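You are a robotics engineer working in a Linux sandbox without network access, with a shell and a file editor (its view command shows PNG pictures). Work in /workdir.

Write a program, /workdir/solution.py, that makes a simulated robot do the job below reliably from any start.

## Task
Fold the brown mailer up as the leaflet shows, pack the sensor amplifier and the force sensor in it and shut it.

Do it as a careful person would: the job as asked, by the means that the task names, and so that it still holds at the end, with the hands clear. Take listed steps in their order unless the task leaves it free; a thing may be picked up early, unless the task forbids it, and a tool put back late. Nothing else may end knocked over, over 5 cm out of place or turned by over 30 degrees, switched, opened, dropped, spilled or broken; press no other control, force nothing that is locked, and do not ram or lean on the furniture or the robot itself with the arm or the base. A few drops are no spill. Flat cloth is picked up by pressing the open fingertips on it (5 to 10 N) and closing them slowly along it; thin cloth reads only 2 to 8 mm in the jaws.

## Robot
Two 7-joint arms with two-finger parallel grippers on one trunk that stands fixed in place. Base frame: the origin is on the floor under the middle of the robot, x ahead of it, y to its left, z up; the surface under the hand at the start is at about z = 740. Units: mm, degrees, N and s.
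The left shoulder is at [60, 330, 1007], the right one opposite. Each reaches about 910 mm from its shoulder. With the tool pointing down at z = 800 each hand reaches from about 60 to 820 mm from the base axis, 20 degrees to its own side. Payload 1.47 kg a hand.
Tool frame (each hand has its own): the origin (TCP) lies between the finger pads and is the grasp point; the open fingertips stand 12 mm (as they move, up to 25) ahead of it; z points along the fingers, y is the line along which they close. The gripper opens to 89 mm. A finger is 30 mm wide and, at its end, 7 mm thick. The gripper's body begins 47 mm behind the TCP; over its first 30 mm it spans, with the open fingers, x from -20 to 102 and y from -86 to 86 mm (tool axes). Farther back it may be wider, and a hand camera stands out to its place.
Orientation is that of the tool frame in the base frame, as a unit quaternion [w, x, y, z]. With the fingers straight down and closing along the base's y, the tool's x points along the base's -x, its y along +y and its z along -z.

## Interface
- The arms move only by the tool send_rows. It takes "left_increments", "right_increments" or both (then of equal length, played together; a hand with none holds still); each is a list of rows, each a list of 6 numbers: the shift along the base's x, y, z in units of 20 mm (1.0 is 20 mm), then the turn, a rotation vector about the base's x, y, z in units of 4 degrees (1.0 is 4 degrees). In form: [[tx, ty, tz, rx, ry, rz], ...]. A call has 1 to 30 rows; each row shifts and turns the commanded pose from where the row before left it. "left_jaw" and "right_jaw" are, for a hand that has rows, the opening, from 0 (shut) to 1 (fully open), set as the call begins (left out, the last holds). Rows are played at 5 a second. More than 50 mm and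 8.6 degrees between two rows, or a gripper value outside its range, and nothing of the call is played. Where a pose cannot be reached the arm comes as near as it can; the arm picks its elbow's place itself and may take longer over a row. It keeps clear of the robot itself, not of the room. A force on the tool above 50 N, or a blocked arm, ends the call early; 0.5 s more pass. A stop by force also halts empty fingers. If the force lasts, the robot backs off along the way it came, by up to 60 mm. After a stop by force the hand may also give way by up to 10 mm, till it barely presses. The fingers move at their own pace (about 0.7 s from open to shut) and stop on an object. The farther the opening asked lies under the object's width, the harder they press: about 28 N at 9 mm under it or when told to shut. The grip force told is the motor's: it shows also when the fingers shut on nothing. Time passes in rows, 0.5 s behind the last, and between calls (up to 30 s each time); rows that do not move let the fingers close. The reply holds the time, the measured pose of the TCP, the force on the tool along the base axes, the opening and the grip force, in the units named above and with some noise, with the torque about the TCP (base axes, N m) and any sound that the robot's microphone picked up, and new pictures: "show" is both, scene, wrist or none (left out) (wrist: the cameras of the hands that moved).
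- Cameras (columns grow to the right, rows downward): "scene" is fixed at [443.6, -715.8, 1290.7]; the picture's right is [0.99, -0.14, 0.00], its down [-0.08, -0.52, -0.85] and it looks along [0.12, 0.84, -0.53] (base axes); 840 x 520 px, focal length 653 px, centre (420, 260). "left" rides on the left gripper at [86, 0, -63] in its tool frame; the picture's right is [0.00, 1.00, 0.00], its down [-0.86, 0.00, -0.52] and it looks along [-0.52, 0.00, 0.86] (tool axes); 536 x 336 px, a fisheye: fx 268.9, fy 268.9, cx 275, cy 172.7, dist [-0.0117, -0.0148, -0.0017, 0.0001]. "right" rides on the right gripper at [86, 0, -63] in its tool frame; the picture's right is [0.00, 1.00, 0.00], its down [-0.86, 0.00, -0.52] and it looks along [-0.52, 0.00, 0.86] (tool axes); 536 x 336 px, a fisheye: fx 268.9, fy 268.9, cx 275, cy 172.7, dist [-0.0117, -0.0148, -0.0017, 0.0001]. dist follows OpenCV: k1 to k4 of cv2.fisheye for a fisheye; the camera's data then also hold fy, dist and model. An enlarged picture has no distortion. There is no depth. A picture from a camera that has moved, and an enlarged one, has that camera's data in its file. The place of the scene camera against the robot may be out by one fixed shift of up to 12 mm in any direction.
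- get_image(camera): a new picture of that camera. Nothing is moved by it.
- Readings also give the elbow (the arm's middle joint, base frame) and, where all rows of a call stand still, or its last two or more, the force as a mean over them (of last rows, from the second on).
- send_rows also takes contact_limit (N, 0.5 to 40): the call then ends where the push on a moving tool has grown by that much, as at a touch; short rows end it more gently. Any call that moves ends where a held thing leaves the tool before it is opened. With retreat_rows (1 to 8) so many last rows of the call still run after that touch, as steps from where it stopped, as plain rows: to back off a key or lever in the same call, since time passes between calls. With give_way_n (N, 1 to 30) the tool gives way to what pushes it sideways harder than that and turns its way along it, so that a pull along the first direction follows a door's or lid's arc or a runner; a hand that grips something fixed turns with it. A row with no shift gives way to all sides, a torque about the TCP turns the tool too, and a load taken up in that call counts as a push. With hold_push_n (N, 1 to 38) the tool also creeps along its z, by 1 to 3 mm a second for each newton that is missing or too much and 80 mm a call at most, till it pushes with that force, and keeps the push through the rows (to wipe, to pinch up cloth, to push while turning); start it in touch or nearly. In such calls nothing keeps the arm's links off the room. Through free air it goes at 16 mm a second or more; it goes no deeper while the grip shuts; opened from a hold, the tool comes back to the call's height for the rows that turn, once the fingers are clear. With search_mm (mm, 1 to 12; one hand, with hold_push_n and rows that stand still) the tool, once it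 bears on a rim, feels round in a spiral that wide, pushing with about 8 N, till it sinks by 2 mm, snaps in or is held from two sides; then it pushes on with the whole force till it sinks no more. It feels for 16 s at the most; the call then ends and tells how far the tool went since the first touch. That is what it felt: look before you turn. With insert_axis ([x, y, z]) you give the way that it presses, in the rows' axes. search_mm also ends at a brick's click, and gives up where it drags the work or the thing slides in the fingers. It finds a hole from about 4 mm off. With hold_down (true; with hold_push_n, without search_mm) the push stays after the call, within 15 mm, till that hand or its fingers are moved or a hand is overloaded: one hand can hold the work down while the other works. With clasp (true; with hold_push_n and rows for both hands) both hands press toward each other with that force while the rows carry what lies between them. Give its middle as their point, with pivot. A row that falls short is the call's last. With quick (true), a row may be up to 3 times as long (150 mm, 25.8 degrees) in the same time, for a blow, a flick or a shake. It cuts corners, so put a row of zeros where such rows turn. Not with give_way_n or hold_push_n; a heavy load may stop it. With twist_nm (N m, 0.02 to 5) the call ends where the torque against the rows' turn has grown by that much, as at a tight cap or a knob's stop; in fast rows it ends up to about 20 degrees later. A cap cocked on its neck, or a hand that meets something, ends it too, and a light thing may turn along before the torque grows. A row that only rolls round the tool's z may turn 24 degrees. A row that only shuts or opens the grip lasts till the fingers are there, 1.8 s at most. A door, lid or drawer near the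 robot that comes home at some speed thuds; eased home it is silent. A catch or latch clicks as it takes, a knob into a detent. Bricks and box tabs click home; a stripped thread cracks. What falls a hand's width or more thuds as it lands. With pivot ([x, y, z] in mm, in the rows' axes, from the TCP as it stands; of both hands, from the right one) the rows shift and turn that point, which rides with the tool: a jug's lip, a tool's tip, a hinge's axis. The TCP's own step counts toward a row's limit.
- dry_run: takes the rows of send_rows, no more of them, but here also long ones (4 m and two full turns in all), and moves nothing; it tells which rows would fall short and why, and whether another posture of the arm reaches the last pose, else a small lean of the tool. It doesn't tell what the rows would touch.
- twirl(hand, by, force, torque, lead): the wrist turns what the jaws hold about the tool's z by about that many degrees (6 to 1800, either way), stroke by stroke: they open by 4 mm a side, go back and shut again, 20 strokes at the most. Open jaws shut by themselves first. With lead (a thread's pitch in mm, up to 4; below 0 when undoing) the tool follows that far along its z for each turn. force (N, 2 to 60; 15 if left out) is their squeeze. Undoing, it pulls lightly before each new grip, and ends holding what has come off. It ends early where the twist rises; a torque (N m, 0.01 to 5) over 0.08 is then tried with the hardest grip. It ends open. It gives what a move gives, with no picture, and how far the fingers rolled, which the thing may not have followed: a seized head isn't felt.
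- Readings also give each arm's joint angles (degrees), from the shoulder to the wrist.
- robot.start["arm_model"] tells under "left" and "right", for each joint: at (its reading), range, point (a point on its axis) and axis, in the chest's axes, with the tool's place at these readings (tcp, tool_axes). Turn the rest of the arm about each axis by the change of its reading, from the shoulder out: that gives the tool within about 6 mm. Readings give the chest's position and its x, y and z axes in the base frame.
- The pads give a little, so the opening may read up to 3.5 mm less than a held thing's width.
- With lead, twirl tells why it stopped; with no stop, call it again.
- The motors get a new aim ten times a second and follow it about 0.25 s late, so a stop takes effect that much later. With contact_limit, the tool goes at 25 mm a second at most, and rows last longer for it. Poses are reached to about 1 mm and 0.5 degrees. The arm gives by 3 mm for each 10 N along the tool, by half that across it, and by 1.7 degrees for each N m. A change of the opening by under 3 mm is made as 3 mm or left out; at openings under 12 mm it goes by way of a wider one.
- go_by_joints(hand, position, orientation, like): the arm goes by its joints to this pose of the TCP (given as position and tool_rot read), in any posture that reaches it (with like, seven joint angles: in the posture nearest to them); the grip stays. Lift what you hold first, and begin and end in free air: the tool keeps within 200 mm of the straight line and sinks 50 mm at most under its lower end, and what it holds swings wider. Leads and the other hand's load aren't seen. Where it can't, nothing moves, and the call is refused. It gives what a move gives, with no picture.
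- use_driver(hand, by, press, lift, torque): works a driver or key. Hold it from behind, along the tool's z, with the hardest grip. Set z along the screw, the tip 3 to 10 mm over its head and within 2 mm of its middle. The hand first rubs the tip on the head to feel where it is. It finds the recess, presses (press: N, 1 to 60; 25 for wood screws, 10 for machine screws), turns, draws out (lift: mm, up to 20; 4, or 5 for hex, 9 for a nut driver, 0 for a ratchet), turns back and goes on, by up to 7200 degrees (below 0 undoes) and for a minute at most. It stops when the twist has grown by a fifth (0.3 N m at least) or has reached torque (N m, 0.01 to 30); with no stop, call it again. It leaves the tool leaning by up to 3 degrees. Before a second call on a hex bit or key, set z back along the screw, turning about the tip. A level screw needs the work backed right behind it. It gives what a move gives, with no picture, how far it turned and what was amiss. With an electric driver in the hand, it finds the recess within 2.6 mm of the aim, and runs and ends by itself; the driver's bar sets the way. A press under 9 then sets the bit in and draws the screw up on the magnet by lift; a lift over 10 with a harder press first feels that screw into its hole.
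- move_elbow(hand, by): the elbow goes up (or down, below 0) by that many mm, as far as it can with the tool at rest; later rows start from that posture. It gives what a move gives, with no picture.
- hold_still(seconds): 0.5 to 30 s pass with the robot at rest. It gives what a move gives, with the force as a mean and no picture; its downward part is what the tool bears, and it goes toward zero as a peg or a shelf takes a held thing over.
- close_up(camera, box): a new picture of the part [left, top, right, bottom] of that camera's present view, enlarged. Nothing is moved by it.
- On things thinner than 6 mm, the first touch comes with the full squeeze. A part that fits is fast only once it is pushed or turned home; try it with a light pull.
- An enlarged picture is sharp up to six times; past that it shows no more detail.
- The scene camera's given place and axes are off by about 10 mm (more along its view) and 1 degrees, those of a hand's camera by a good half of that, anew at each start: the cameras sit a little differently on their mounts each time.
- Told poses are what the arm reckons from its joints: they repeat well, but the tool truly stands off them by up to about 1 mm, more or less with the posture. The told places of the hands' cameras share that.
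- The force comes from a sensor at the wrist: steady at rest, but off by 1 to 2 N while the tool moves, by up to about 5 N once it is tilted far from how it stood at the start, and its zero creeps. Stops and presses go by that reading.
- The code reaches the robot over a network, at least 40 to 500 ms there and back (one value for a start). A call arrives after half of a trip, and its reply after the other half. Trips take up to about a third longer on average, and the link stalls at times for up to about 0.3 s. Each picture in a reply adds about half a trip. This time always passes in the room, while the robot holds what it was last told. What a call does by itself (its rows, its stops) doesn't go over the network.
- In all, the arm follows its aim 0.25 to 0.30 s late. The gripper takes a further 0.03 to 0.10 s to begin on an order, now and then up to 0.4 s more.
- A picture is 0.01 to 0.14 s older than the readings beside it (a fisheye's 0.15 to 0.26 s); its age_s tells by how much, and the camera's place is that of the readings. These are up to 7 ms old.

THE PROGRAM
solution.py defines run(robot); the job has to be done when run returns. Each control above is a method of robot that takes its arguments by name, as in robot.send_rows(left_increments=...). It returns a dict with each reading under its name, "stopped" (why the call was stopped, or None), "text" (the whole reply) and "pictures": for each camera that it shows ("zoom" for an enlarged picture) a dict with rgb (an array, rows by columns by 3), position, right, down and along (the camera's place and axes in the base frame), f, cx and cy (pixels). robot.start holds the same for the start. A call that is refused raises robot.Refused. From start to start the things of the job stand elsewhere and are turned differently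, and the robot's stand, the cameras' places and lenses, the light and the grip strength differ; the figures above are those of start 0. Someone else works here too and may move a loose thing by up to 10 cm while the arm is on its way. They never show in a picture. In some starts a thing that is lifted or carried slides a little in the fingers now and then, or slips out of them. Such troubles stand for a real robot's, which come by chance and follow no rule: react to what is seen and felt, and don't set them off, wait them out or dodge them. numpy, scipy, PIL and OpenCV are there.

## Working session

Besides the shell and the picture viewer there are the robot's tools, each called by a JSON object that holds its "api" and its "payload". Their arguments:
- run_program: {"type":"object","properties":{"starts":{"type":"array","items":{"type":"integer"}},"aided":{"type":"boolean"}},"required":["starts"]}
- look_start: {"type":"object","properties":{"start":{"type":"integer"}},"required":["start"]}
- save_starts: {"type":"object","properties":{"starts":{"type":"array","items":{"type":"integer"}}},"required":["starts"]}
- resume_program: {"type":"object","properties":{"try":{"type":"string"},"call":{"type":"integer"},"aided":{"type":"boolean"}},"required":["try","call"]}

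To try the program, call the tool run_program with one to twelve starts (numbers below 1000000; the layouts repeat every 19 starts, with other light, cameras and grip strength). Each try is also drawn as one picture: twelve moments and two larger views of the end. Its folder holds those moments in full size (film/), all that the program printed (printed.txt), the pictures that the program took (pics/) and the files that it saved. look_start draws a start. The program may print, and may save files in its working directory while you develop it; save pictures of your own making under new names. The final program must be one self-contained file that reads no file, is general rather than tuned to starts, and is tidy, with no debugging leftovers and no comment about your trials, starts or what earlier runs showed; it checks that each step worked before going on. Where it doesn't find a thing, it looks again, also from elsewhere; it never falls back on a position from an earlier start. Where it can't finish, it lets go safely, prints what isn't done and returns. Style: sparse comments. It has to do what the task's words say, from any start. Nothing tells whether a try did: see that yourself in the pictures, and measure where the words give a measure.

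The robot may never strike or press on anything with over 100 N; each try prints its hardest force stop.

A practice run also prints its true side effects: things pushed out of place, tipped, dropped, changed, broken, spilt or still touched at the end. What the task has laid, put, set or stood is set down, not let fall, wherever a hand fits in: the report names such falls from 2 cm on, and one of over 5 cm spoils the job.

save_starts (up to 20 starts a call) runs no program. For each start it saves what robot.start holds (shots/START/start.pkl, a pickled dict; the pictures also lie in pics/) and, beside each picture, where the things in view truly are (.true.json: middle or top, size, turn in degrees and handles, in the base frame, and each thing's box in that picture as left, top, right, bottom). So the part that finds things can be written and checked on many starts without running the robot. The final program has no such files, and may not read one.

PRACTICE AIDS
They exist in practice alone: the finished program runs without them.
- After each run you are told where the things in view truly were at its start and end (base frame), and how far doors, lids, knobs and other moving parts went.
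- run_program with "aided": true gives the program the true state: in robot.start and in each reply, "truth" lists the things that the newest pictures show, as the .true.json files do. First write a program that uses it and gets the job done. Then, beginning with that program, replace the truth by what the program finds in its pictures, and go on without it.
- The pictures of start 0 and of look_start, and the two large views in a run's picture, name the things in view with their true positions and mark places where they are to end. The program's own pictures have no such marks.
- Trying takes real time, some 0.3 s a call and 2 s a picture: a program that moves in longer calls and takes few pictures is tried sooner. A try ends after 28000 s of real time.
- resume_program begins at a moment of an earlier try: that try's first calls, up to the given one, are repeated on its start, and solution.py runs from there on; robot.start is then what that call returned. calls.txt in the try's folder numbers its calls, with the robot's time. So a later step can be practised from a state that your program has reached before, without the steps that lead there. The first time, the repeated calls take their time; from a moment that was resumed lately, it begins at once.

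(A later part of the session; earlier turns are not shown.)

```bash
cd /workdir && cat see.py
```

```text
def symmetric(half):
    return half + [(u, -v) for u, v in half[::-1]]


def strip(u0, u1, v0, v1):
    return [(u0, v0), (u1, v0), (u1, v1), (u0, v1)]


def blank_panels():
    """Each panel's parent, a point and the direction of its hinge, and its outline in the flat blank."""
    ear = [(48.2, 78.3), (48.2, 116), (52, 119.7), (86.2, 119.7), (100.7, 95), (101.8, 78.3)]
    wing = [(106, 72.4), (107, 81), (109.6, 87.5), (115.4, 97.3), (122.6, 105.7), (132.3, 114.2), (143, 122.3), (170.6, 122.3), (188.6, 72.4)]
    panels = {
        "base": (None, (0, 0), (0, 0), strip(-46, 46.2, -80.6, 80.6)),
        "front": ("base", (-46, 0), (0, 1), symmetric([(-92.7, 2.4), (-97, 8.8), (-103.3, 11), (-103.3, 78.3), (-46, 78.3)])),
        "back": ("base", (46.2, 0), (0, -1), strip(46.2, 104.2, -78.3, 78.3)),
        "lid": ("back", (104.2, 0), (0, -1), strip(104.2, 194, -72.4, 72.4)),
        "tuck": ("lid", (194, 0), (0, -1), symmetric([(194, 68.7), (220, 68.7), (231, 66.3), (239.5, 60.5), (244.2, 53), (245.8, 44)])),
    }
    for hand, side in SIDE.items():
        for name, parent, hinge, outline in (
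            ("front ear", "front", 78.3, [(-u, v) for u, v in ear]),
            ("back ear", "back", 78.3, ear),
            ("wing", "lid", 72.4, wing),
            ("outer", "base", 80.6, strip(-46.5, 46.5, 80.6, 138.8)),
            ("top", hand + " outer", 138.8, strip(-43.5, 43.5, 138.8, 143.6)),
            ("inner", hand + " top", 143.6, [(-43.3, 143.6), (43.3, 143.6), (40.3, 199.4), (-40.3, 199.4)]),
        ):
            panels[hand + " " + name] = parent, (0, side * hinge), (side, 0), [(u, side * v) for u, v in outline]
    return panels


def border(outline, spacing=4.0):
    """Points along a flat outline, with the outward direction at each."""
    corners = np.array([(u, v, 0.0) for u, v in outline])
    sense = np.sign(np.cross(corners, np.roll(corners, -1, 0))[:, 2].sum())
    points, outward = [], []
    for a, b in zip(corners, np.roll(corners, -1, 0)):
        length = np.linalg.norm(b - a)
        count = max(1, round(length / spacing))
        points += [a + (b - a) * (k + 0.5) / count for k in range(count)]
        outward += [sense * np.cross(b - a, UP) / length] * count
    return np.array(points), np.array(outward)


PANELS = blank_panels()
BORDERS = {name: border(panel[3]) for name, panel in PANELS.items()}
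PANEL_ENDS = np.cumsum([len(points) for points, _ in BORDERS.values()])[:-1]


def panel_frames(place, folds):
    """The rotation and shift that take each panel from the flat blank to where it is."""
    frames = {None: (about_z(place[2]), np.array([place[0], place[1], TABLE + CARD / 2]))}
    for name, (parent, point, axis, _) in PANELS.items():
        (rot, shift), point = frames[parent], np.array([*point, 0.0])
        own = rot @ turn(np.array([*axis, 0.0]) * folds[name]) if folds.get(name) else rot
        frames[name] = own, shift + rot @ point - own @ point
    return frames


def mailer_rim(place, folds):
    """Rows of (point, outward direction, offset to one face) along the edges of all panels."""
    frames, rows = panel_frames(place, folds), []
    for name, (points, outward) in BORDERS.items():
        rot, shift = frames[name]
        rows.append(np.stack([points @ rot.T + shift, outward @ rot.T, np.tile(rot[:, 2] * CARD / 2, (len(points), 1))], 1))
    return np.vstack(rows)


def brownness(rgb):
    return (rgb[..., 0] - rgb[..., 2]) / (rgb.sum(-1) + 0.1)


def is_card(rgb):
    return (brownness(rgb) > 0.09) & (rgb[..., 1] > 0.55 * rgb[..., 0]) & (rgb[..., 1] > rgb[..., 2]) & (rgb.sum(-1) > 0.4)


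def is_bare(rgb):
    return (np.abs(brownness(rgb)) < 0.07) & (rgb.min(-1) > 0.35)


def is_blue(rgb):
    return (brownness(rgb) < -0.11) & (rgb[..., 2] > 1.2 * rgb[..., 1])


def grid(low, high, cell, height=0.0):
    x, y = np.meshgrid(np.arange(low[0], high[0], cell), np.arange(low[1], high[1], cell), indexing="ij")
    return np.stack([x, y, np.full(x.shape, TABLE + height)], -1)


def fill(shape, polygons):
    mask = np.zeros(shape[:2], np.uint8)
    for polygon in polygons:
        cv2.fillPoly(mask, [np.round(np.asarray(polygon) * 8).astype(np.int32)], 1, shift=3)
    return mask


class View:
    """A hand camera's picture. The mount corrects the camera's told axes, place and focal length."""

    def __init__(self, picture, mount):
        self.picture, self.mount = picture, mount
        self.axes = np.array([picture[key] for key in ("right", "down", "along")], float)
        rgb = picture["rgb"].astype(np.float32)
        dimmest = np.where(rgb.max(2) < 250, rgb.min(2), 0)
        self.rgb = rgb / np.median(rgb[dimmest >= np.percentile(dimmest, 90)], axis=0)
        self.evidence = is_card(self.rgb) * 1.0 - is_bare(self.rgb)

    def project(self, points):
        mount, picture = self.mount, self.picture
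        x, y, z = np.moveaxis(((points - picture["position"]) @ self.axes.T - mount[3:6]) @ turn(mount[:3]), -1, 0)
        off = np.hypot(x, y) + 1e-9
        angle = np.minimum(np.arctan2(off, z), 1.4)
        scale = angle * np.polyval([*picture["dist"][::-1], 1], angle ** 2) / off * (1 + mount[6] / 100)
        return np.stack([picture["cx"] + picture["f"] * scale * x, picture["cy"] + picture["fy"] * scale * y], -1)

    def colours(self, pixels):
        """White-balanced colours at a two-dimensional array of pixels; black outside the picture."""
        return cv2.remap(self.rgb, pixels.astype(np.float32), None, cv2.INTER_LINEAR)

    def overhead(self, points):
        return self.colours(self.project(points))

    def cover(self, points):
        return fill(self.rgb.shape, np.split(self.project(points), PANEL_ENDS))

    def edges(self, rim, reach):
        """Finds the edges between card and table near the model's outline.

        Gives the rim's rows that matched, the face that shows at each, the edges' pixels and normals,
        and how many rows could have matched.
        """
        points, outward, thickness = rim.transpose(1, 0, 2)
        pixels = self.project(points)
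        tangent = self.project(points + np.cross(outward, thickness)) - pixels
        normal = tangent[:, ::-1] * [1, -1] / (np.linalg.norm(tangent, axis=1, keepdims=True) + 1e-9)
        out, face = (((self.project(points + step) - pixels) * normal).sum(1, keepdims=True) for step in (outward, thickness))
        normal, face = normal * np.sign(out), np.sign(face * out)
        pixels = self.project(points + face * thickness)
        covered = self.cover(points + thickness) | self.cover(points - thickness)
        probes = pixels[:, None] + normal[:, None] * np.array([2.0, 3.5, 5.0])[:, None]
        exposed = cv2.remap(covered, probes.astype(np.float32), None, cv2.INTER_NEAREST, borderValue=1).max(1) == 0
        steps = np.arange(-reach - 3, reach + 3.1, 0.5)
        rgb = self.colours(pixels[:, None] + normal[:, None] * steps[:, None])
        drop = -ndimage.gaussian_filter1d(rgb[..., 0] - rgb[..., 2], 2.0, axis=1, order=1)[:, 5:-5]
        drop *= is_card(rgb[:, :-10]) & is_bare(rgb[:, 10:])
        at, rows = drop[:, 1:-1].argmax(1) + 1, np.arange(len(rim))
        before, peak, after = (drop[rows, at + k] for k in (-1, 0, 1))
        found = exposed & (peak > 0.006) & (peak >= before) & (peak >= after)
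        offset = steps[at + 5] + 0.25 * (after - before) / (2 * peak - before - after + 1e-9)
        unhidden = (is_card(rgb) | is_bare(rgb))[:, [0, -1]].all(1)
        return rows[found], face[found], (pixels + normal * offset[:, None])[found], normal[found], (exposed & unhidden).sum()


def search_blank(views, cell=4.0, half=68):
    """The place at which the flat blank covers the most brown and leaves the least around it, with a score."""
    points = grid((200, -550), (900, 450), cell, CARD)
    colours = [view.overhead(points) for view in views]
    evidence = np.mean([is_card(rgb) * 1.0 - is_bare(rgb) for rgb in colours], 0).astype(np.float32)
    found = []
    for angle in range(-180, 180, 4):
        shape = fill((2 * half + 1,) * 2, [(panel[3] @ about_z(angle)[:2, :2].T)[:, ::-1] / cell + half for panel in PANELS.values()])
        template = (2.0 * shape - cv2.dilate(shape, np.ones((11, 11), np.uint8))).astype(np.float32)
        score = cv2.filter2D(evidence, -1, template, borderType=cv2.BORDER_CONSTANT) / np.abs(template).sum()
        found.append((score.max(), *points[np.unravel_index(score.argmax(), score.shape)][:2], angle))
    return np.array(max(found)[1:]), max(found)[0]


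def best_fold(views, place, folds, name, angles):
    """The angle of one fold at which the model covers the most brown."""
    rims = [mailer_rim(place, {**folds, name: angle}) for angle in angles]
    return angles[int(np.argmax([sum((view.cover(rim[:, 0]) * view.evidence).sum() for view in views) for rim in rims]))]


def fit_mailer(views, place, folds, free=(), mounts=(), reaches=(16, 8, 4, 3)):
    """Lays the model's outline on the pictures' edges by its place, the free folds and the given mounts.

    Gives the place, the folds and the share of the outline that fits in the worst picture.
    """
    expected = np.r_[place, [folds.get(name, 0) for name in free], np.zeros(7 * len(mounts))]
    spread = np.r_[30, 30, 15, [8] * len(free), [0.7, 0.7, 0.7, 5, 5, 8, 0.3] * len(mounts)]

    def unpack(x):
        for mount, values in zip(mounts, x[3 + len(free):].reshape(-1, 7)):
            mount[:] = values
        return x[:3], {**folds, **dict(zip(free, x[3:]))}

    def misses(x):
        rim = mailer_rim(*unpack(x))
        return [((view.project(rim[rows, 0] + face * rim[rows, 2]) - pixels) * normal).sum(1)
                for view, (rows, face, pixels, normal, _) in zip(views, matches)]

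    def cost(x):
        miss = np.concatenate(misses(x)) / max(1.0, reach / 4)
        return np.r_[np.sign(miss) * np.sqrt(np.log1p(miss ** 2)), 2 * (x - expected) / spread]

    x = expected
    for reach in reaches:
        rim = mailer_rim(*unpack(x))
        matches = [view.edges(rim, reach) for view in views]
        x = least_squares(cost, x, max_nfev=15).x
    shares = [(np.abs(miss) < 2).sum() / match[4] for miss, match in zip(misses(x), matches) if match[4] >= 30]
    return (*unpack(x), min(shares, default=0))


def amplifiers(view, points, cell):
    """Blue blocks of the amplifier's size, as (score, x, y, direction of the long side)."""
    top, foot = view.overhead(points + 17 * UP), view.overhead(points)
    hulls = []
    for rgb in (top, foot):
        mask = cv2.morphologyEx(is_blue(cv2.blur(rgb, (2 * int(1 / cell) + 1,) * 2)).astype(np.uint8), cv2.MORPH_OPEN, np.ones((3, 3), np.uint8))
        mask = cv2.morphologyEx(mask, cv2.MORPH_CLOSE, np.ones((int(8 / cell) | 1,) * 2, np.uint8))
        hulls.append(fill(mask.shape, [cv2.convexHull(contour) for contour in cv2.findContours(mask, cv2.RETR_EXTERNAL, cv2.CHAIN_APPROX_SIMPLE)[0]]))
    found = []
    for contour in cv2.findContours(hulls[0] & hulls[1], cv2.RETR_EXTERNAL, cv2.CHAIN_APPROX_SIMPLE)[0]:
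        corners = cv2.boxPoints(cv2.minAreaRect(contour))[:, ::-1] * cell + points[0, 0, :2]
        short, long = sorted((corners[1] - corners[0], corners[2] - corners[1]), key=np.linalg.norm)
        error = np.hypot(np.linalg.norm(long) + cell - 70, np.linalg.norm(short) + cell - 42)
        if error < 20:
            around = foot[np.abs(np.linalg.norm(points[..., :2] - corners.mean(0), axis=2) - 55) < 6]
            if (is_bare(around) | is_card(around)).mean() > 0.3:
                found.append((1 - error / 30, *corners.mean(0), np.degrees(np.arctan2(long[1], long[0]))))
    return found


def force_sensors(view, points, cell):
    """Pale discs with a ring of six dark holes, as (score, x, y, 0)."""
    rgb = view.overhead(points + 18.5 * UP)
    grey = np.log(rgb.mean(-1) + 0.1)
    holes = cv2.GaussianBlur(grey, None, 4 / cell) - cv2.GaussianBlur(grey, None, 1.3 / cell)
    pale = cv2.blur(((np.abs(brownness(rgb)) < 0.08) & (rgb.min(-1) > 0.25)).astype(np.float32), (int(30 / cell) | 1,) * 2)
    shifts = [np.float32([[1, 0, 19 / cell * cos(angle)], [0, 1, 19 / cell * sin(angle)]]) for angle in range(0, 360, 6)]
    ring = [cv2.warpAffine(holes, shift, holes.shape[::-1]) for shift in shifts]
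    score = np.max([np.min(ring[k::10], 0) - np.max(ring[(k + 5) % 10::10], 0).clip(0) for k in range(10)], 0) * (pale > 0.7)
    peaks = (score == ndimage.maximum_filter(score, int(30 / cell))) & (score > 0.025)
    return [(min(1.0, 8 * score[i, j]), *points[i, j, :2], 0.0) for i, j in np.argwhere(peaks)]


class TableMap:
    """Where the table is bare, on a grid."""

    LOW, HIGH, CELL = (250, -520), (880, 480), 5.0

    def __init__(self, views):
        self.points = grid(self.LOW, self.HIGH, self.CELL)
        bare = seen = 0
        for view in views:
            pixels, ray = view.project(self.points), self.points - view.picture["position"]
            clear_of_fingers = (pixels[..., 1] > 2) & (pixels[..., 1] < 0.66 * len(view.rgb))
            usable = clear_of_fingers & (np.abs(pixels[..., 0] - view.picture["cx"]) < 215) & (np.linalg.norm(ray[..., :2], axis=2) < -1.3 * ray[..., 2])
            bare, seen = bare + (usable & is_bare(view.colours(pixels))), seen + usable
        self.bare = bare > 0.7 * seen
        wide = ndimage.binary_opening(self.bare, np.ones((5, 5)))
        self.front_edge = self.LOW[0] + self.CELL * np.percentile([*wide.argmax(0)[wide.any(0)], len(wide)], 20)

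    def cell(self, spot):
        return tuple(np.clip(np.round((np.array(spot[:2]) - self.LOW) / self.CELL), 0, np.array(self.bare.shape) - 1).astype(int))

    def clearance(self, places, outlines):
        """The distance from these outlines at all of these places; below zero inside them."""
        polygons = [((outline @ about_z(place[2])[:2, :2].T + place[:2] - self.LOW) / self.CELL)[:, ::-1] for place in places for outline in outlines]
        inside = fill(self.bare.shape, polygons) > 0
        return self.CELL * (ndimage.distance_transform_edt(~inside) - ndimage.distance_transform_edt(inside))


def view_pose(target, rot, distance):
    """The hand's pose from which its camera sees the target, clear of the fingers."""
    return np.array(target, float) - rot @ (LENS + distance * SIGHT), rot


class Eyes:
    def __init__(self, arms):
        self.arms = arms
        self.mounts = {hand: np.zeros(7) for hand in SIDE}

    def look(self, hands):
        self.arms.wait(0.6)
        return [View(self.arms.robot.get_image(camera=hand)["pictures"][hand], self.mounts[hand]) for hand in hands]

    def look_at_table(self, x, y, spread, yaw, lean, toward, distance):
        """Both hands look at once, to the left and to the right of a place."""
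        poses = {hand: view_pose((x, y + side * spread, TABLE), attitude(side * yaw, lean, side * toward), distance) for hand, side in SIDE.items()}
        self.arms.move(poses, {LEFT: FULL, RIGHT: FULL})
        return self.look(SIDE)
```

```bash
cd /workdir && cat fold.py lid.py
```

```text
FRONT, BACK, WALL = -46.0, 46.2, 57.3
EAR, SIDE_HINGE, OUTER, TOP = 78.3, 80.6, 58.2, 4.8
FRONT_ANGLE = 87


class Box:
    """The mailer's place and folds. Its frame: u toward the lid, v to the left, z up from the table.

    Points and attitudes are given as for the left hand and are mirrored for the right one.
    """

    def __init__(self):
        self.place, self.folds = np.zeros(3), {}

    def to_base(self, point):
        return about_z(self.place[2]) @ np.array(point, float) + [self.place[0], self.place[1], TABLE]

    def from_base(self, point):
        return about_z(-self.place[2]) @ (np.array(point, float) - [self.place[0], self.place[1], TABLE])

    def direction(self, hand, vector):
        return about_z(self.place[2]) @ np.multiply(vector, [1, SIDE[hand], 1])

    def tool(self, hand, position, rot):
        mirror = np.diag([1.0, SIDE[hand], 1.0])
        return self.to_base(mirror @ position), about_z(self.place[2]) @ mirror @ rot @ mirror

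    def pose(self, hand, point, rot, width=0.0, finger=0):
        """Puts the middle of the fingertips at the point, or with finger=+-1 the end of that pad."""
        return self.tool(hand, np.array(point, float) - rot @ [0, finger * width / 2, tip_ahead(width)], rot)

    def touch(self, hand, point, normal, rot, width=0.0):
        """Puts the fingertips against the face that has this point and normal."""
        normal = np.array(normal, float)
        return self.pose(hand, point + normal * tip_reach(rot, -normal, width), rot, width)

    def view(self, hand, target=(0, 40, 20), lean=45, distance=270):
        return self.tool(hand, *view_pose(target, attitude(90, lean, 90), distance))


def front_point(angle, radius, v, out=0.0):
    return np.array([FRONT - radius * cos(angle) - out * sin(angle), v, CARD / 2 + radius * sin(angle) - out * cos(angle)])


class Worker:
    def __init__(self, arms, eyes, box):
        self.arms, self.eyes, self.box = arms, eyes, box

    def travel(self, goals, jaws=None, height=150):
        """Up to a clear height, across, and down to the goals."""
        paths = {}
        for hand, (position, rot) in goals.items():
            start, start_rot = self.arms.aim[hand]
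            level = max(TABLE + height, position[2])
            paths[hand] = [(np.r_[start[:2], max(level, start[2])], start_rot), (np.r_[position[:2], level], rot), (position, rot)]
        return self.arms.move(paths, jaws)

    def hold(self, hand, u, v, rot, force=20):
        goal = self.box.touch(hand, (u, v, CARD), UP, rot)
        self.travel({hand: raised(goal, 14)}, {hand: 0}, 60)
        self.arms.move({hand: raised(goal, 3)}, step=10)
        self.arms.press(hand, force, rows=4)
        # The arm gives sideways as it presses; take that pull off the card.
        eased = self.arms.shifted(hand, self.arms.force(hand) * [0.3, 0.3, 0])
        self.arms.press(hand, force, [eased] * 3, hold_down=True)

    def measure(self, hands, free=(), **view):
        """Looks at the mailer from the sides and takes its place and the free folds from the pictures."""
        box = self.box
        for attempt in range(3):
            self.travel({hand: raised(box.view(hand, **view), 35 * attempt) for hand in hands}, {hand: 0 for hand in hands}, 120)
            views = self.eyes.look(hands)
            reaches = (40, 24) * attempt + (12, 6, 3, 3)
            place, folds, share = fit_mailer(views, box.place, box.folds, free, reaches=reaches)
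            DEV.compare(place, folds, free, share)
            if share > 0.45:
                box.place, box.folds = place, folds
                return views
        raise Unfinished("the mailer is not as it should be")


class Walls(Worker):
    def drag(self, place):
        """Slides the flat blank with the open fingers."""
        arms, box = self.arms, self.box
        hand = LEFT if box.place[1] > -20 else RIGHT
        step = np.clip(place - box.place, [-200, -200, -45], [200, 200, 45])
        rot = attitude(20 * SIDE[hand] - step[2])
        start = box.to_base((20, 0, CARD + tip_ahead(84))), rot
        path = [(about_z(t * step[2]) @ (start[0] - box.to_base((0, 0, 0))) + box.to_base((0, 0, 0)) + [*t * step[:2], 0], about_z(t * step[2]) @ rot)
                for t in np.linspace(0, 1, 21)]
        self.travel({OTHER[hand]: (np.array([430, 330 * SIDE[OTHER[hand]], 950.0]), attitude(0))})
        self.travel({hand: raised(start, 15)}, {hand: 84})
        arms.move({hand: raised(start, 3)}, step=10)
        arms.press(hand, 16, rows=4)
        sunk = arms.aim[hand][0][2] - start[0][2]
        arms.press(hand, 16, [raised(pose, sunk) for pose in path])
        DEV.show('drag')
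        arms.let_up(hand)
        arms.move({hand: raised(arms.aim[hand], 120)})

    def pinch_pose(self, hand, v=40):
        return self.box.pose(hand, front_point(90, 30, v), attitude(90))

    def raise_front(self, hand, v=40, width=40):
        """Catches the flat front wall by its edge, swings it upright and pinches it."""
        arms, box, other = self.arms, self.box, OTHER[hand]

        def catch(height, first, angles, then=()):
            start = box.pose(hand, (FRONT - WALL - 4, v, height), attitude(90, 3, 180), width, 1)
            self.travel({hand: raised(start, 6)}, {hand: width}, 20)
            arms.move({hand: start}, step=3)
            arms.press(hand, 5, along=inward, rows=8)
            arc = [(WALL * (cos(first) - cos(angle)) + min(1.3, 0.07 * (angle - first)), WALL * (sin(angle) - sin(first))) for angle in angles]
            arms.move({hand: [arms.shifted(hand, along * inward + up * UP) for along, up in arc + list(then)]})
            arms.wait(1.5)
            DEV.show('up')
            return arms.force(hand) @ inward < -0.9

        self.travel({hand: box.view(hand, (-20, 90, 0))})
        self.hold(other, 25, -25, attitude(180, 35, 30), 28)
        inward = box.direction(hand, [1, 0, 0])
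        for height in (0.5, 0.2, 0.8, 0.0, 0.5, -0.4, 1.1, 0.3):
            caught = catch(height, 0, (11, 23))
            arms.move({hand: arms.shifted(hand, -12 * inward)})
            if caught and catch(height + 0.3, 5, (16, 28, 40, 52, 64, 76), [(50, 42)]):
                break
        else:
            raise Unfinished("the front wall would not come up")
        arms.move({hand: box.pose(hand, front_point(85, 32, v, 1), attitude(90), 26, 1)}, {hand: 26})
        arms.move({hand: self.pinch_pose(hand, v)}, {hand: 14})
        arms.grip(hand, 0)
        arms.let_up(other)
        arms.move({other: [box.pose(other, (40, 90, 50), attitude(180, 30, 60)), box.view(other)]})
        box.folds["front"] = 90
        DEV.show('pinch')

    def swing(self, hand, angle=146, v=40):
        """Creases the back wall by swinging the base up over it while the lid is held down."""
        arms, other = self.arms, OTHER[hand]

        def pose(a):
            lean = np.interp(a, [0, 90, 145], [0, 10, 20])
            span = BACK - FRONT - np.interp(a, [30, 70], [0, 0.7])
            hinge = np.array([BACK - span * cos(a), v, CARD / 2 + span * sin(a)])
            return self.box.pose(hand, hinge + 30 * np.array([sin(lean), 0, cos(lean)]), attitude(90, lean, 0))

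        self.hold(other, 172, 100, attitude(90, 42, 85))
        arms.move({hand: [pose(a) for a in np.linspace(8, angle, 16)]})
        arms.wait(12)
        DEV.show('swing')
        arms.move({hand: [pose(a) for a in np.linspace(angle, 90, 7)[1:]]})
        arms.let_up(other)
        arms.back_off(other, 90)
        arms.move({hand: [pose(a) for a in np.linspace(80, 0, 9)]})
        self.box.folds["back"] = 76

    def crease_front(self, hand, angle=145):
        arms, box, other = self.arms, self.box, OTHER[hand]

        def pose(a, v, radius=47):
            return box.pose(hand, front_point(a, radius, v, 1), attitude(90, np.interp(a, [90, 130], [0, 14]), 180), 20, 1)

        self.hold(other, 15, 125, attitude(90, 45, 90), 25)
        arms.move({hand: pose(90, 40, 30)}, {hand: 20})
        arms.move({hand: [pose(88, 40, 45), pose(88, -20, 45)]}, step=15)
        arms.move({hand: [pose(a, -20) for a in np.linspace(100, angle, 6)]}, step=15)
        arms.wait(12)
        DEV.show('front')
        arms.move({hand: [pose(a, -20) for a in np.linspace(angle, 75, 8)[1:]]}, step=15)
        arms.move({hand: self.side_pinch(hand)}, step=15)
        arms.grip(hand, 0)
        arms.let_up(other)
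        box.folds["front"] = FRONT_ANGLE

    def side_pinch(self, hand):
        return self.box.pose(hand, front_point(FRONT_ANGLE, 36, 38), turn([0, FRONT_ANGLE - 90, 0]) @ attitude(90, 34, 90))

    def carry(self, hand, place):
        """Moves the mailer by the pinched front wall."""
        start = self.arms.aim[hand]
        held = self.box.from_base(start[0]), about_z(-self.box.place[2]) @ start[1]
        self.box.place = np.array(place, float)
        end = self.box.to_base(held[0]), about_z(place[2]) @ held[1]
        self.arms.move({hand: [raised(start, 2), raised(end, 2), end]}, step=15)

    def unpinch(self, hand):
        self.arms.grip(hand, 22)
        self.arms.move({hand: [raised(self.arms.aim[hand], 45), self.box.pose(hand, (-46, 160, 110), attitude(90, 30, 90))]})

    def pinch_front(self, hand):
        self.travel({hand: raised(self.side_pinch(hand), 45)}, {hand: 30}, 100)
        self.arms.move({hand: self.side_pinch(hand)}, step=20)
        self.arms.grip(hand, 0)

    def swap_pinch(self, hand):
        """Hands the front wall over to this hand."""
        self.unpinch(OTHER[hand])
        self.pinch_front(hand)

    def fold_ear(self, hand, end, angle=146):
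        """Over-folds the front (end=-1) or the back (end=1) ear so that it stays along the side."""

        def pose(a, gap=0.0):
            along, normal = np.array([-end * sin(a), cos(a), 0]), np.array([end * cos(a), sin(a), 0])
            radius = np.interp(a, [0, 30, 60, 90, 145], [33, 31, 27, 30, 34])
            rot = about_z(end * np.interp(a, [0, 45, 145], [-15, 0, 6])) @ attitude(0, 56, 90)
            hinge = np.array([FRONT if end < 0 else BACK + np.interp(a, [90, 145], [1.5, 4]), EAR, np.interp(a, [60, 100], [14, 18])])
            return self.box.touch(hand, hinge + radius * along + (CARD / 2 + gap) * normal, normal, rot)

        self.travel({hand: self.box.pose(hand, (end * 78, 140, 24), about_z(-15 * end) @ attitude(0, 56, 90))}, {hand: 0}, 24)
        self.arms.move({hand: [pose(0, 12)] + [pose(a) for a in np.linspace(0, angle, 11)]})
        self.arms.wait(3)
        self.arms.move({hand: [pose(a) for a in np.linspace(angle, 70, 5)[1:]] + [self.box.pose(hand, (end * 10, 140, 24), attitude(0, 56, 90))]})
        self.box.folds[hand + (" front ear" if end < 0 else " back ear")] = 83

    def right_back_wall(self, hand):
        """The back wall sags under the lid, and the first tab would fix it as it stands."""
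        path = [self.box.pose(hand, (u, v, 80), attitude(0, 56, 90)) for u, v in ((10, 175), (110, 175), (110, 85), (57, 85))]
        self.arms.move({hand: path[:3]}, {hand: 0})
        self.arms.move({hand: [path[3], path[2]]}, step=10)
        self.arms.move({hand: path[1::-1]})
        self.box.folds["back"] = 82

    def roll_side(self, hand):
        """Raises the side wall, rolls its inner half over the ears and presses the tab into its slot."""
        arms, box, other = self.arms, self.box, OTHER[hand]
        steep = attitude(0, 48, 90)

        def chain(outer, inner, radius=36):
            top = np.array([0, SIDE_HINGE + OUTER * cos(outer) + TOP * cos((outer + inner) / 2), OUTER * sin(outer) + TOP * sin((outer + inner) / 2)])
            return top + radius * np.array([0, cos(inner), sin(inner)]), np.array([0, sin(inner), -cos(inner)])

        def fork(point, lean, width, finger=-1):
            return box.pose(hand, point, turn([0, -10, 0]) @ attitude(0, lean, 90), width, finger)

        def lead(outer, inner, lean, width):
            point, normal = chain(outer, inner)
            return fork(point + normal + [0, PLATE * abs(normal[1]), 0], lean, width)

        upright = arms.aim[other]
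        pivot, tilt = box.to_base([0, -SIDE[hand] * SIDE_HINGE, 0]), turn(box.direction(hand, [12 * SIDE[hand], 0, 0]))
        self.travel({hand: box.pose(hand, (0, 225, 12), steep)}, {hand: 0}, 60)
        arms.move({other: (pivot + tilt @ (upright[0] - pivot), tilt @ upright[1])}, step=15)
        arms.move({hand: box.pose(hand, (0, 180, 12), steep)}, step=20)
        arms.move({other: upright}, step=15)
        arms.move({hand: [box.touch(hand, *chain(outer, 1.8 * outer), steep) for outer in (20, 30, 40, 50)]})
        arms.move({hand: lead(50, 90, 45, 28)}, {hand: 28})
        arms.move({hand: lead(50, 90, 45, 56)}, {hand: 56})
        arms.move({hand: [lead(62, 112, 42, 56), lead(74, 135, 38, 56), lead(84, 158, 32, 56), fork((0, 38, 61), 25, 56)]}, step=20)
        for v, z, lean, width in ((37, 46, 16, 51), (42, 30, 8, 43), (50, 18, 2, 33), (58, 13, 0, 24)):
            arms.move({hand: fork((0, v, z), lean, width)}, {hand: width}, step=10)
        clicks = arms.clicks
        arms.move({hand: fork((0, 77.5, 14), 0, 6, 0)}, {hand: 0})
        arms.wait(0.5)
        arms.press(hand, 24, rows=8)
        DEV.show('shut')
        arms.press(hand, 3)
        arms.grip(hand, 20)
        arms.move({hand: fork((-3, 78.2, 72), 0, 20, 0)})
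        if arms.clicks == clicks:
            self.seat_tab(hand)
        arms.move({hand: box.pose(hand, (-30, 130, 100), attitude(30, 15, 135))})
        box.folds.update({hand + " outer": 90, hand + " top": 90, hand + " inner": 90, "back": 88})

    def seat_tab(self, hand):
        """Presses on the inner wall's upper edge with the step on the finger's back till the tab clicks."""
        arms, clicks = self.arms, self.arms.clicks

        def pose(v, z):
            return self.box.pose(hand, (-3, v, z), turn([0, -10, 0]) @ attitude(0, 12, 270))

        arms.move({hand: pose(62, 72)}, {hand: 0})
        arms.move({hand: [pose(62, 55), pose(68, 54)]}, step=8)
        for force in (14, 18, 22, 26, 30):
            arms.press(hand, force, rows=5)
            DEV.show('seat')
            if arms.clicks > clicks:
                break
        arms.let_up(hand)
        arms.move({hand: pose(66, 85)})


LID, WING = 89.8, 72.4


class Lid(Worker):
    def pose(self, hand, along, v, inside, rot, width=0.0, finger=0, lid=0):
        """A pose in the frame of the lid, which leans forward from upright by that angle."""
        axes = turn([0, -lid, 0])
        return self.box.pose(hand, [BACK, 0, CARD / 2 + 58] + axes @ [-inside, v, along], axes @ rot, width, finger)

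    def pinch_wing(self, hand):
        rot = attitude(90, 70, 90)
        self.travel({hand: self.pose(hand, 75, 140, 0, rot, 70)}, {hand: 70})
        self.arms.move({hand: self.pose(hand, 50, 62, 0, rot, 70)})
        self.arms.move({hand: self.pose(hand, 50, 62, 0, rot)}, {hand: 0})
        self.arms.wait(0.5)

    def fold_wing(self, hand, angle=150, along=54, approach=True):
        arms, rot = self.arms, attitude(90, 65, 90)
        reach = tip_reach(rot, [0, -1, 0], 0)

        def pose(out, inside, width=50):
            return self.pose(hand, along, WING + out + reach, inside, rot, width, 1)

        if approach:
            self.travel({hand: pose(70, -40)}, {hand: 50}, 120)
        arms.move({hand: [pose(*p) for p in ((70, -40), (25, -35), (25, -14), (27, 7), (19, 24))]}, {hand: 50}, step=20)
        arms.move({hand: [pose(*p) for p in ((1, 34), (-16, 34), (-26, 30))]}, step=20)
        inside = 26 * np.tan(np.radians(180 - angle)) + 1.1
        arms.move({hand: pose(-26, inside, inside + 1)}, {hand: inside + 1})
        arms.wait(5)
        arms.move({hand: pose(-24, 32)}, {hand: 50})
        arms.move({hand: [pose(-5, 32), pose(70, 32)]}, step=20)
        self.box.folds[hand + " wing"] = 88

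    def fold_tuck(self, hand, angle=128, v=30):
        arms, rot = self.arms, attitude(90, 15, 90)

        def pose(out, inside, width=50):
            return self.pose(hand, LID + out + 3, v, inside, rot, width, 1)

        arms.move({hand: [self.pose(hand, LID + 10, 140, 0, rot, 50, 1), self.pose(hand, LID + 28, 120, -35, rot, 50, 1)]}, {hand: 50})
        arms.move({hand: [pose(*p) for p in ((28, -35), (28, -14), (29, 7), (20, 25), (1, 33), (-16, 34), (-22, 33))]}, step=20)
        inside = 22 * np.tan(np.radians(180 - angle)) + 1.1
        arms.move({hand: pose(-22, inside, inside + 1)}, {hand: inside + 1})
        arms.wait(3)
        arms.move({hand: pose(-20, 35)}, {hand: 50})
        arms.move({hand: [pose(-5, 34), pose(40, 34), self.pose(hand, LID + 40, 140, 70, rot)]}, step=20)
        self.box.folds["tuck"] = angle - 60

    def hold_side(self, hand):
        self.travel({hand: self.box.pose(hand, (-42, 78.2, 85), attitude(0, 35, 180))}, {hand: 26}, 120)
        self.arms.move({hand: self.box.pose(hand, (-12, 78.2, 42), attitude(0, 35, 180))}, step=20)
        self.arms.grip(hand, 0)

    def close(self, hand, v=10):
        """Swings the lid down in the fork of the fingers, the front one bending the tuck in behind the front wall."""
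        arms = self.arms

        def fork(lid, pitch, width=38, out=0):
            rot = turn([0, lid - pitch, 0]) @ attitude(90, 0, 90)
            return self.pose(hand, LID - 24.6 + out, v, -CARD / 2 - (width - 38) / 2, rot, width, -1, lid)

        self.travel({hand: fork(0, -25, 60, 60)}, {hand: 60}, 200)
        arms.move({hand: fork(0, -25, 60)}, step=15)
        arms.move({hand: fork(0, -25)}, {hand: 38})
        arc = (8, -17), (16, -9), (24, -1), (32, 7), (40, 15), (50, 25), (56, 30), (62, 33), (67, 28), (71, 18), (75, 8), (79, 0), (85, 0), (90, 0)
        arms.move({hand: [fork(*step) for step in arc]}, step=10)
        arms.press(hand, 6)
        DEV.show('closed')
        arms.let_up(hand)
        arms.move({hand: raised(arms.aim[hand], 30)})
        self.box.folds.update({"lid": 88, "tuck": 90})

    def press_shut(self, hand):
        """Holds the lid down till its crease has set."""
        goal = self.box.touch(hand, (-28, 0, 60), UP, attitude(90))
        self.travel({hand: raised(goal, 20)}, {hand: 0}, 100)
        self.arms.move({hand: raised(goal, 6)}, step=8)
        self.arms.press(hand, 20, rows=8)
        self.arms.wait(10)
        DEV.show('pressed')
        self.arms.let_up(hand)
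        self.box.folds["lid"] = 90
```

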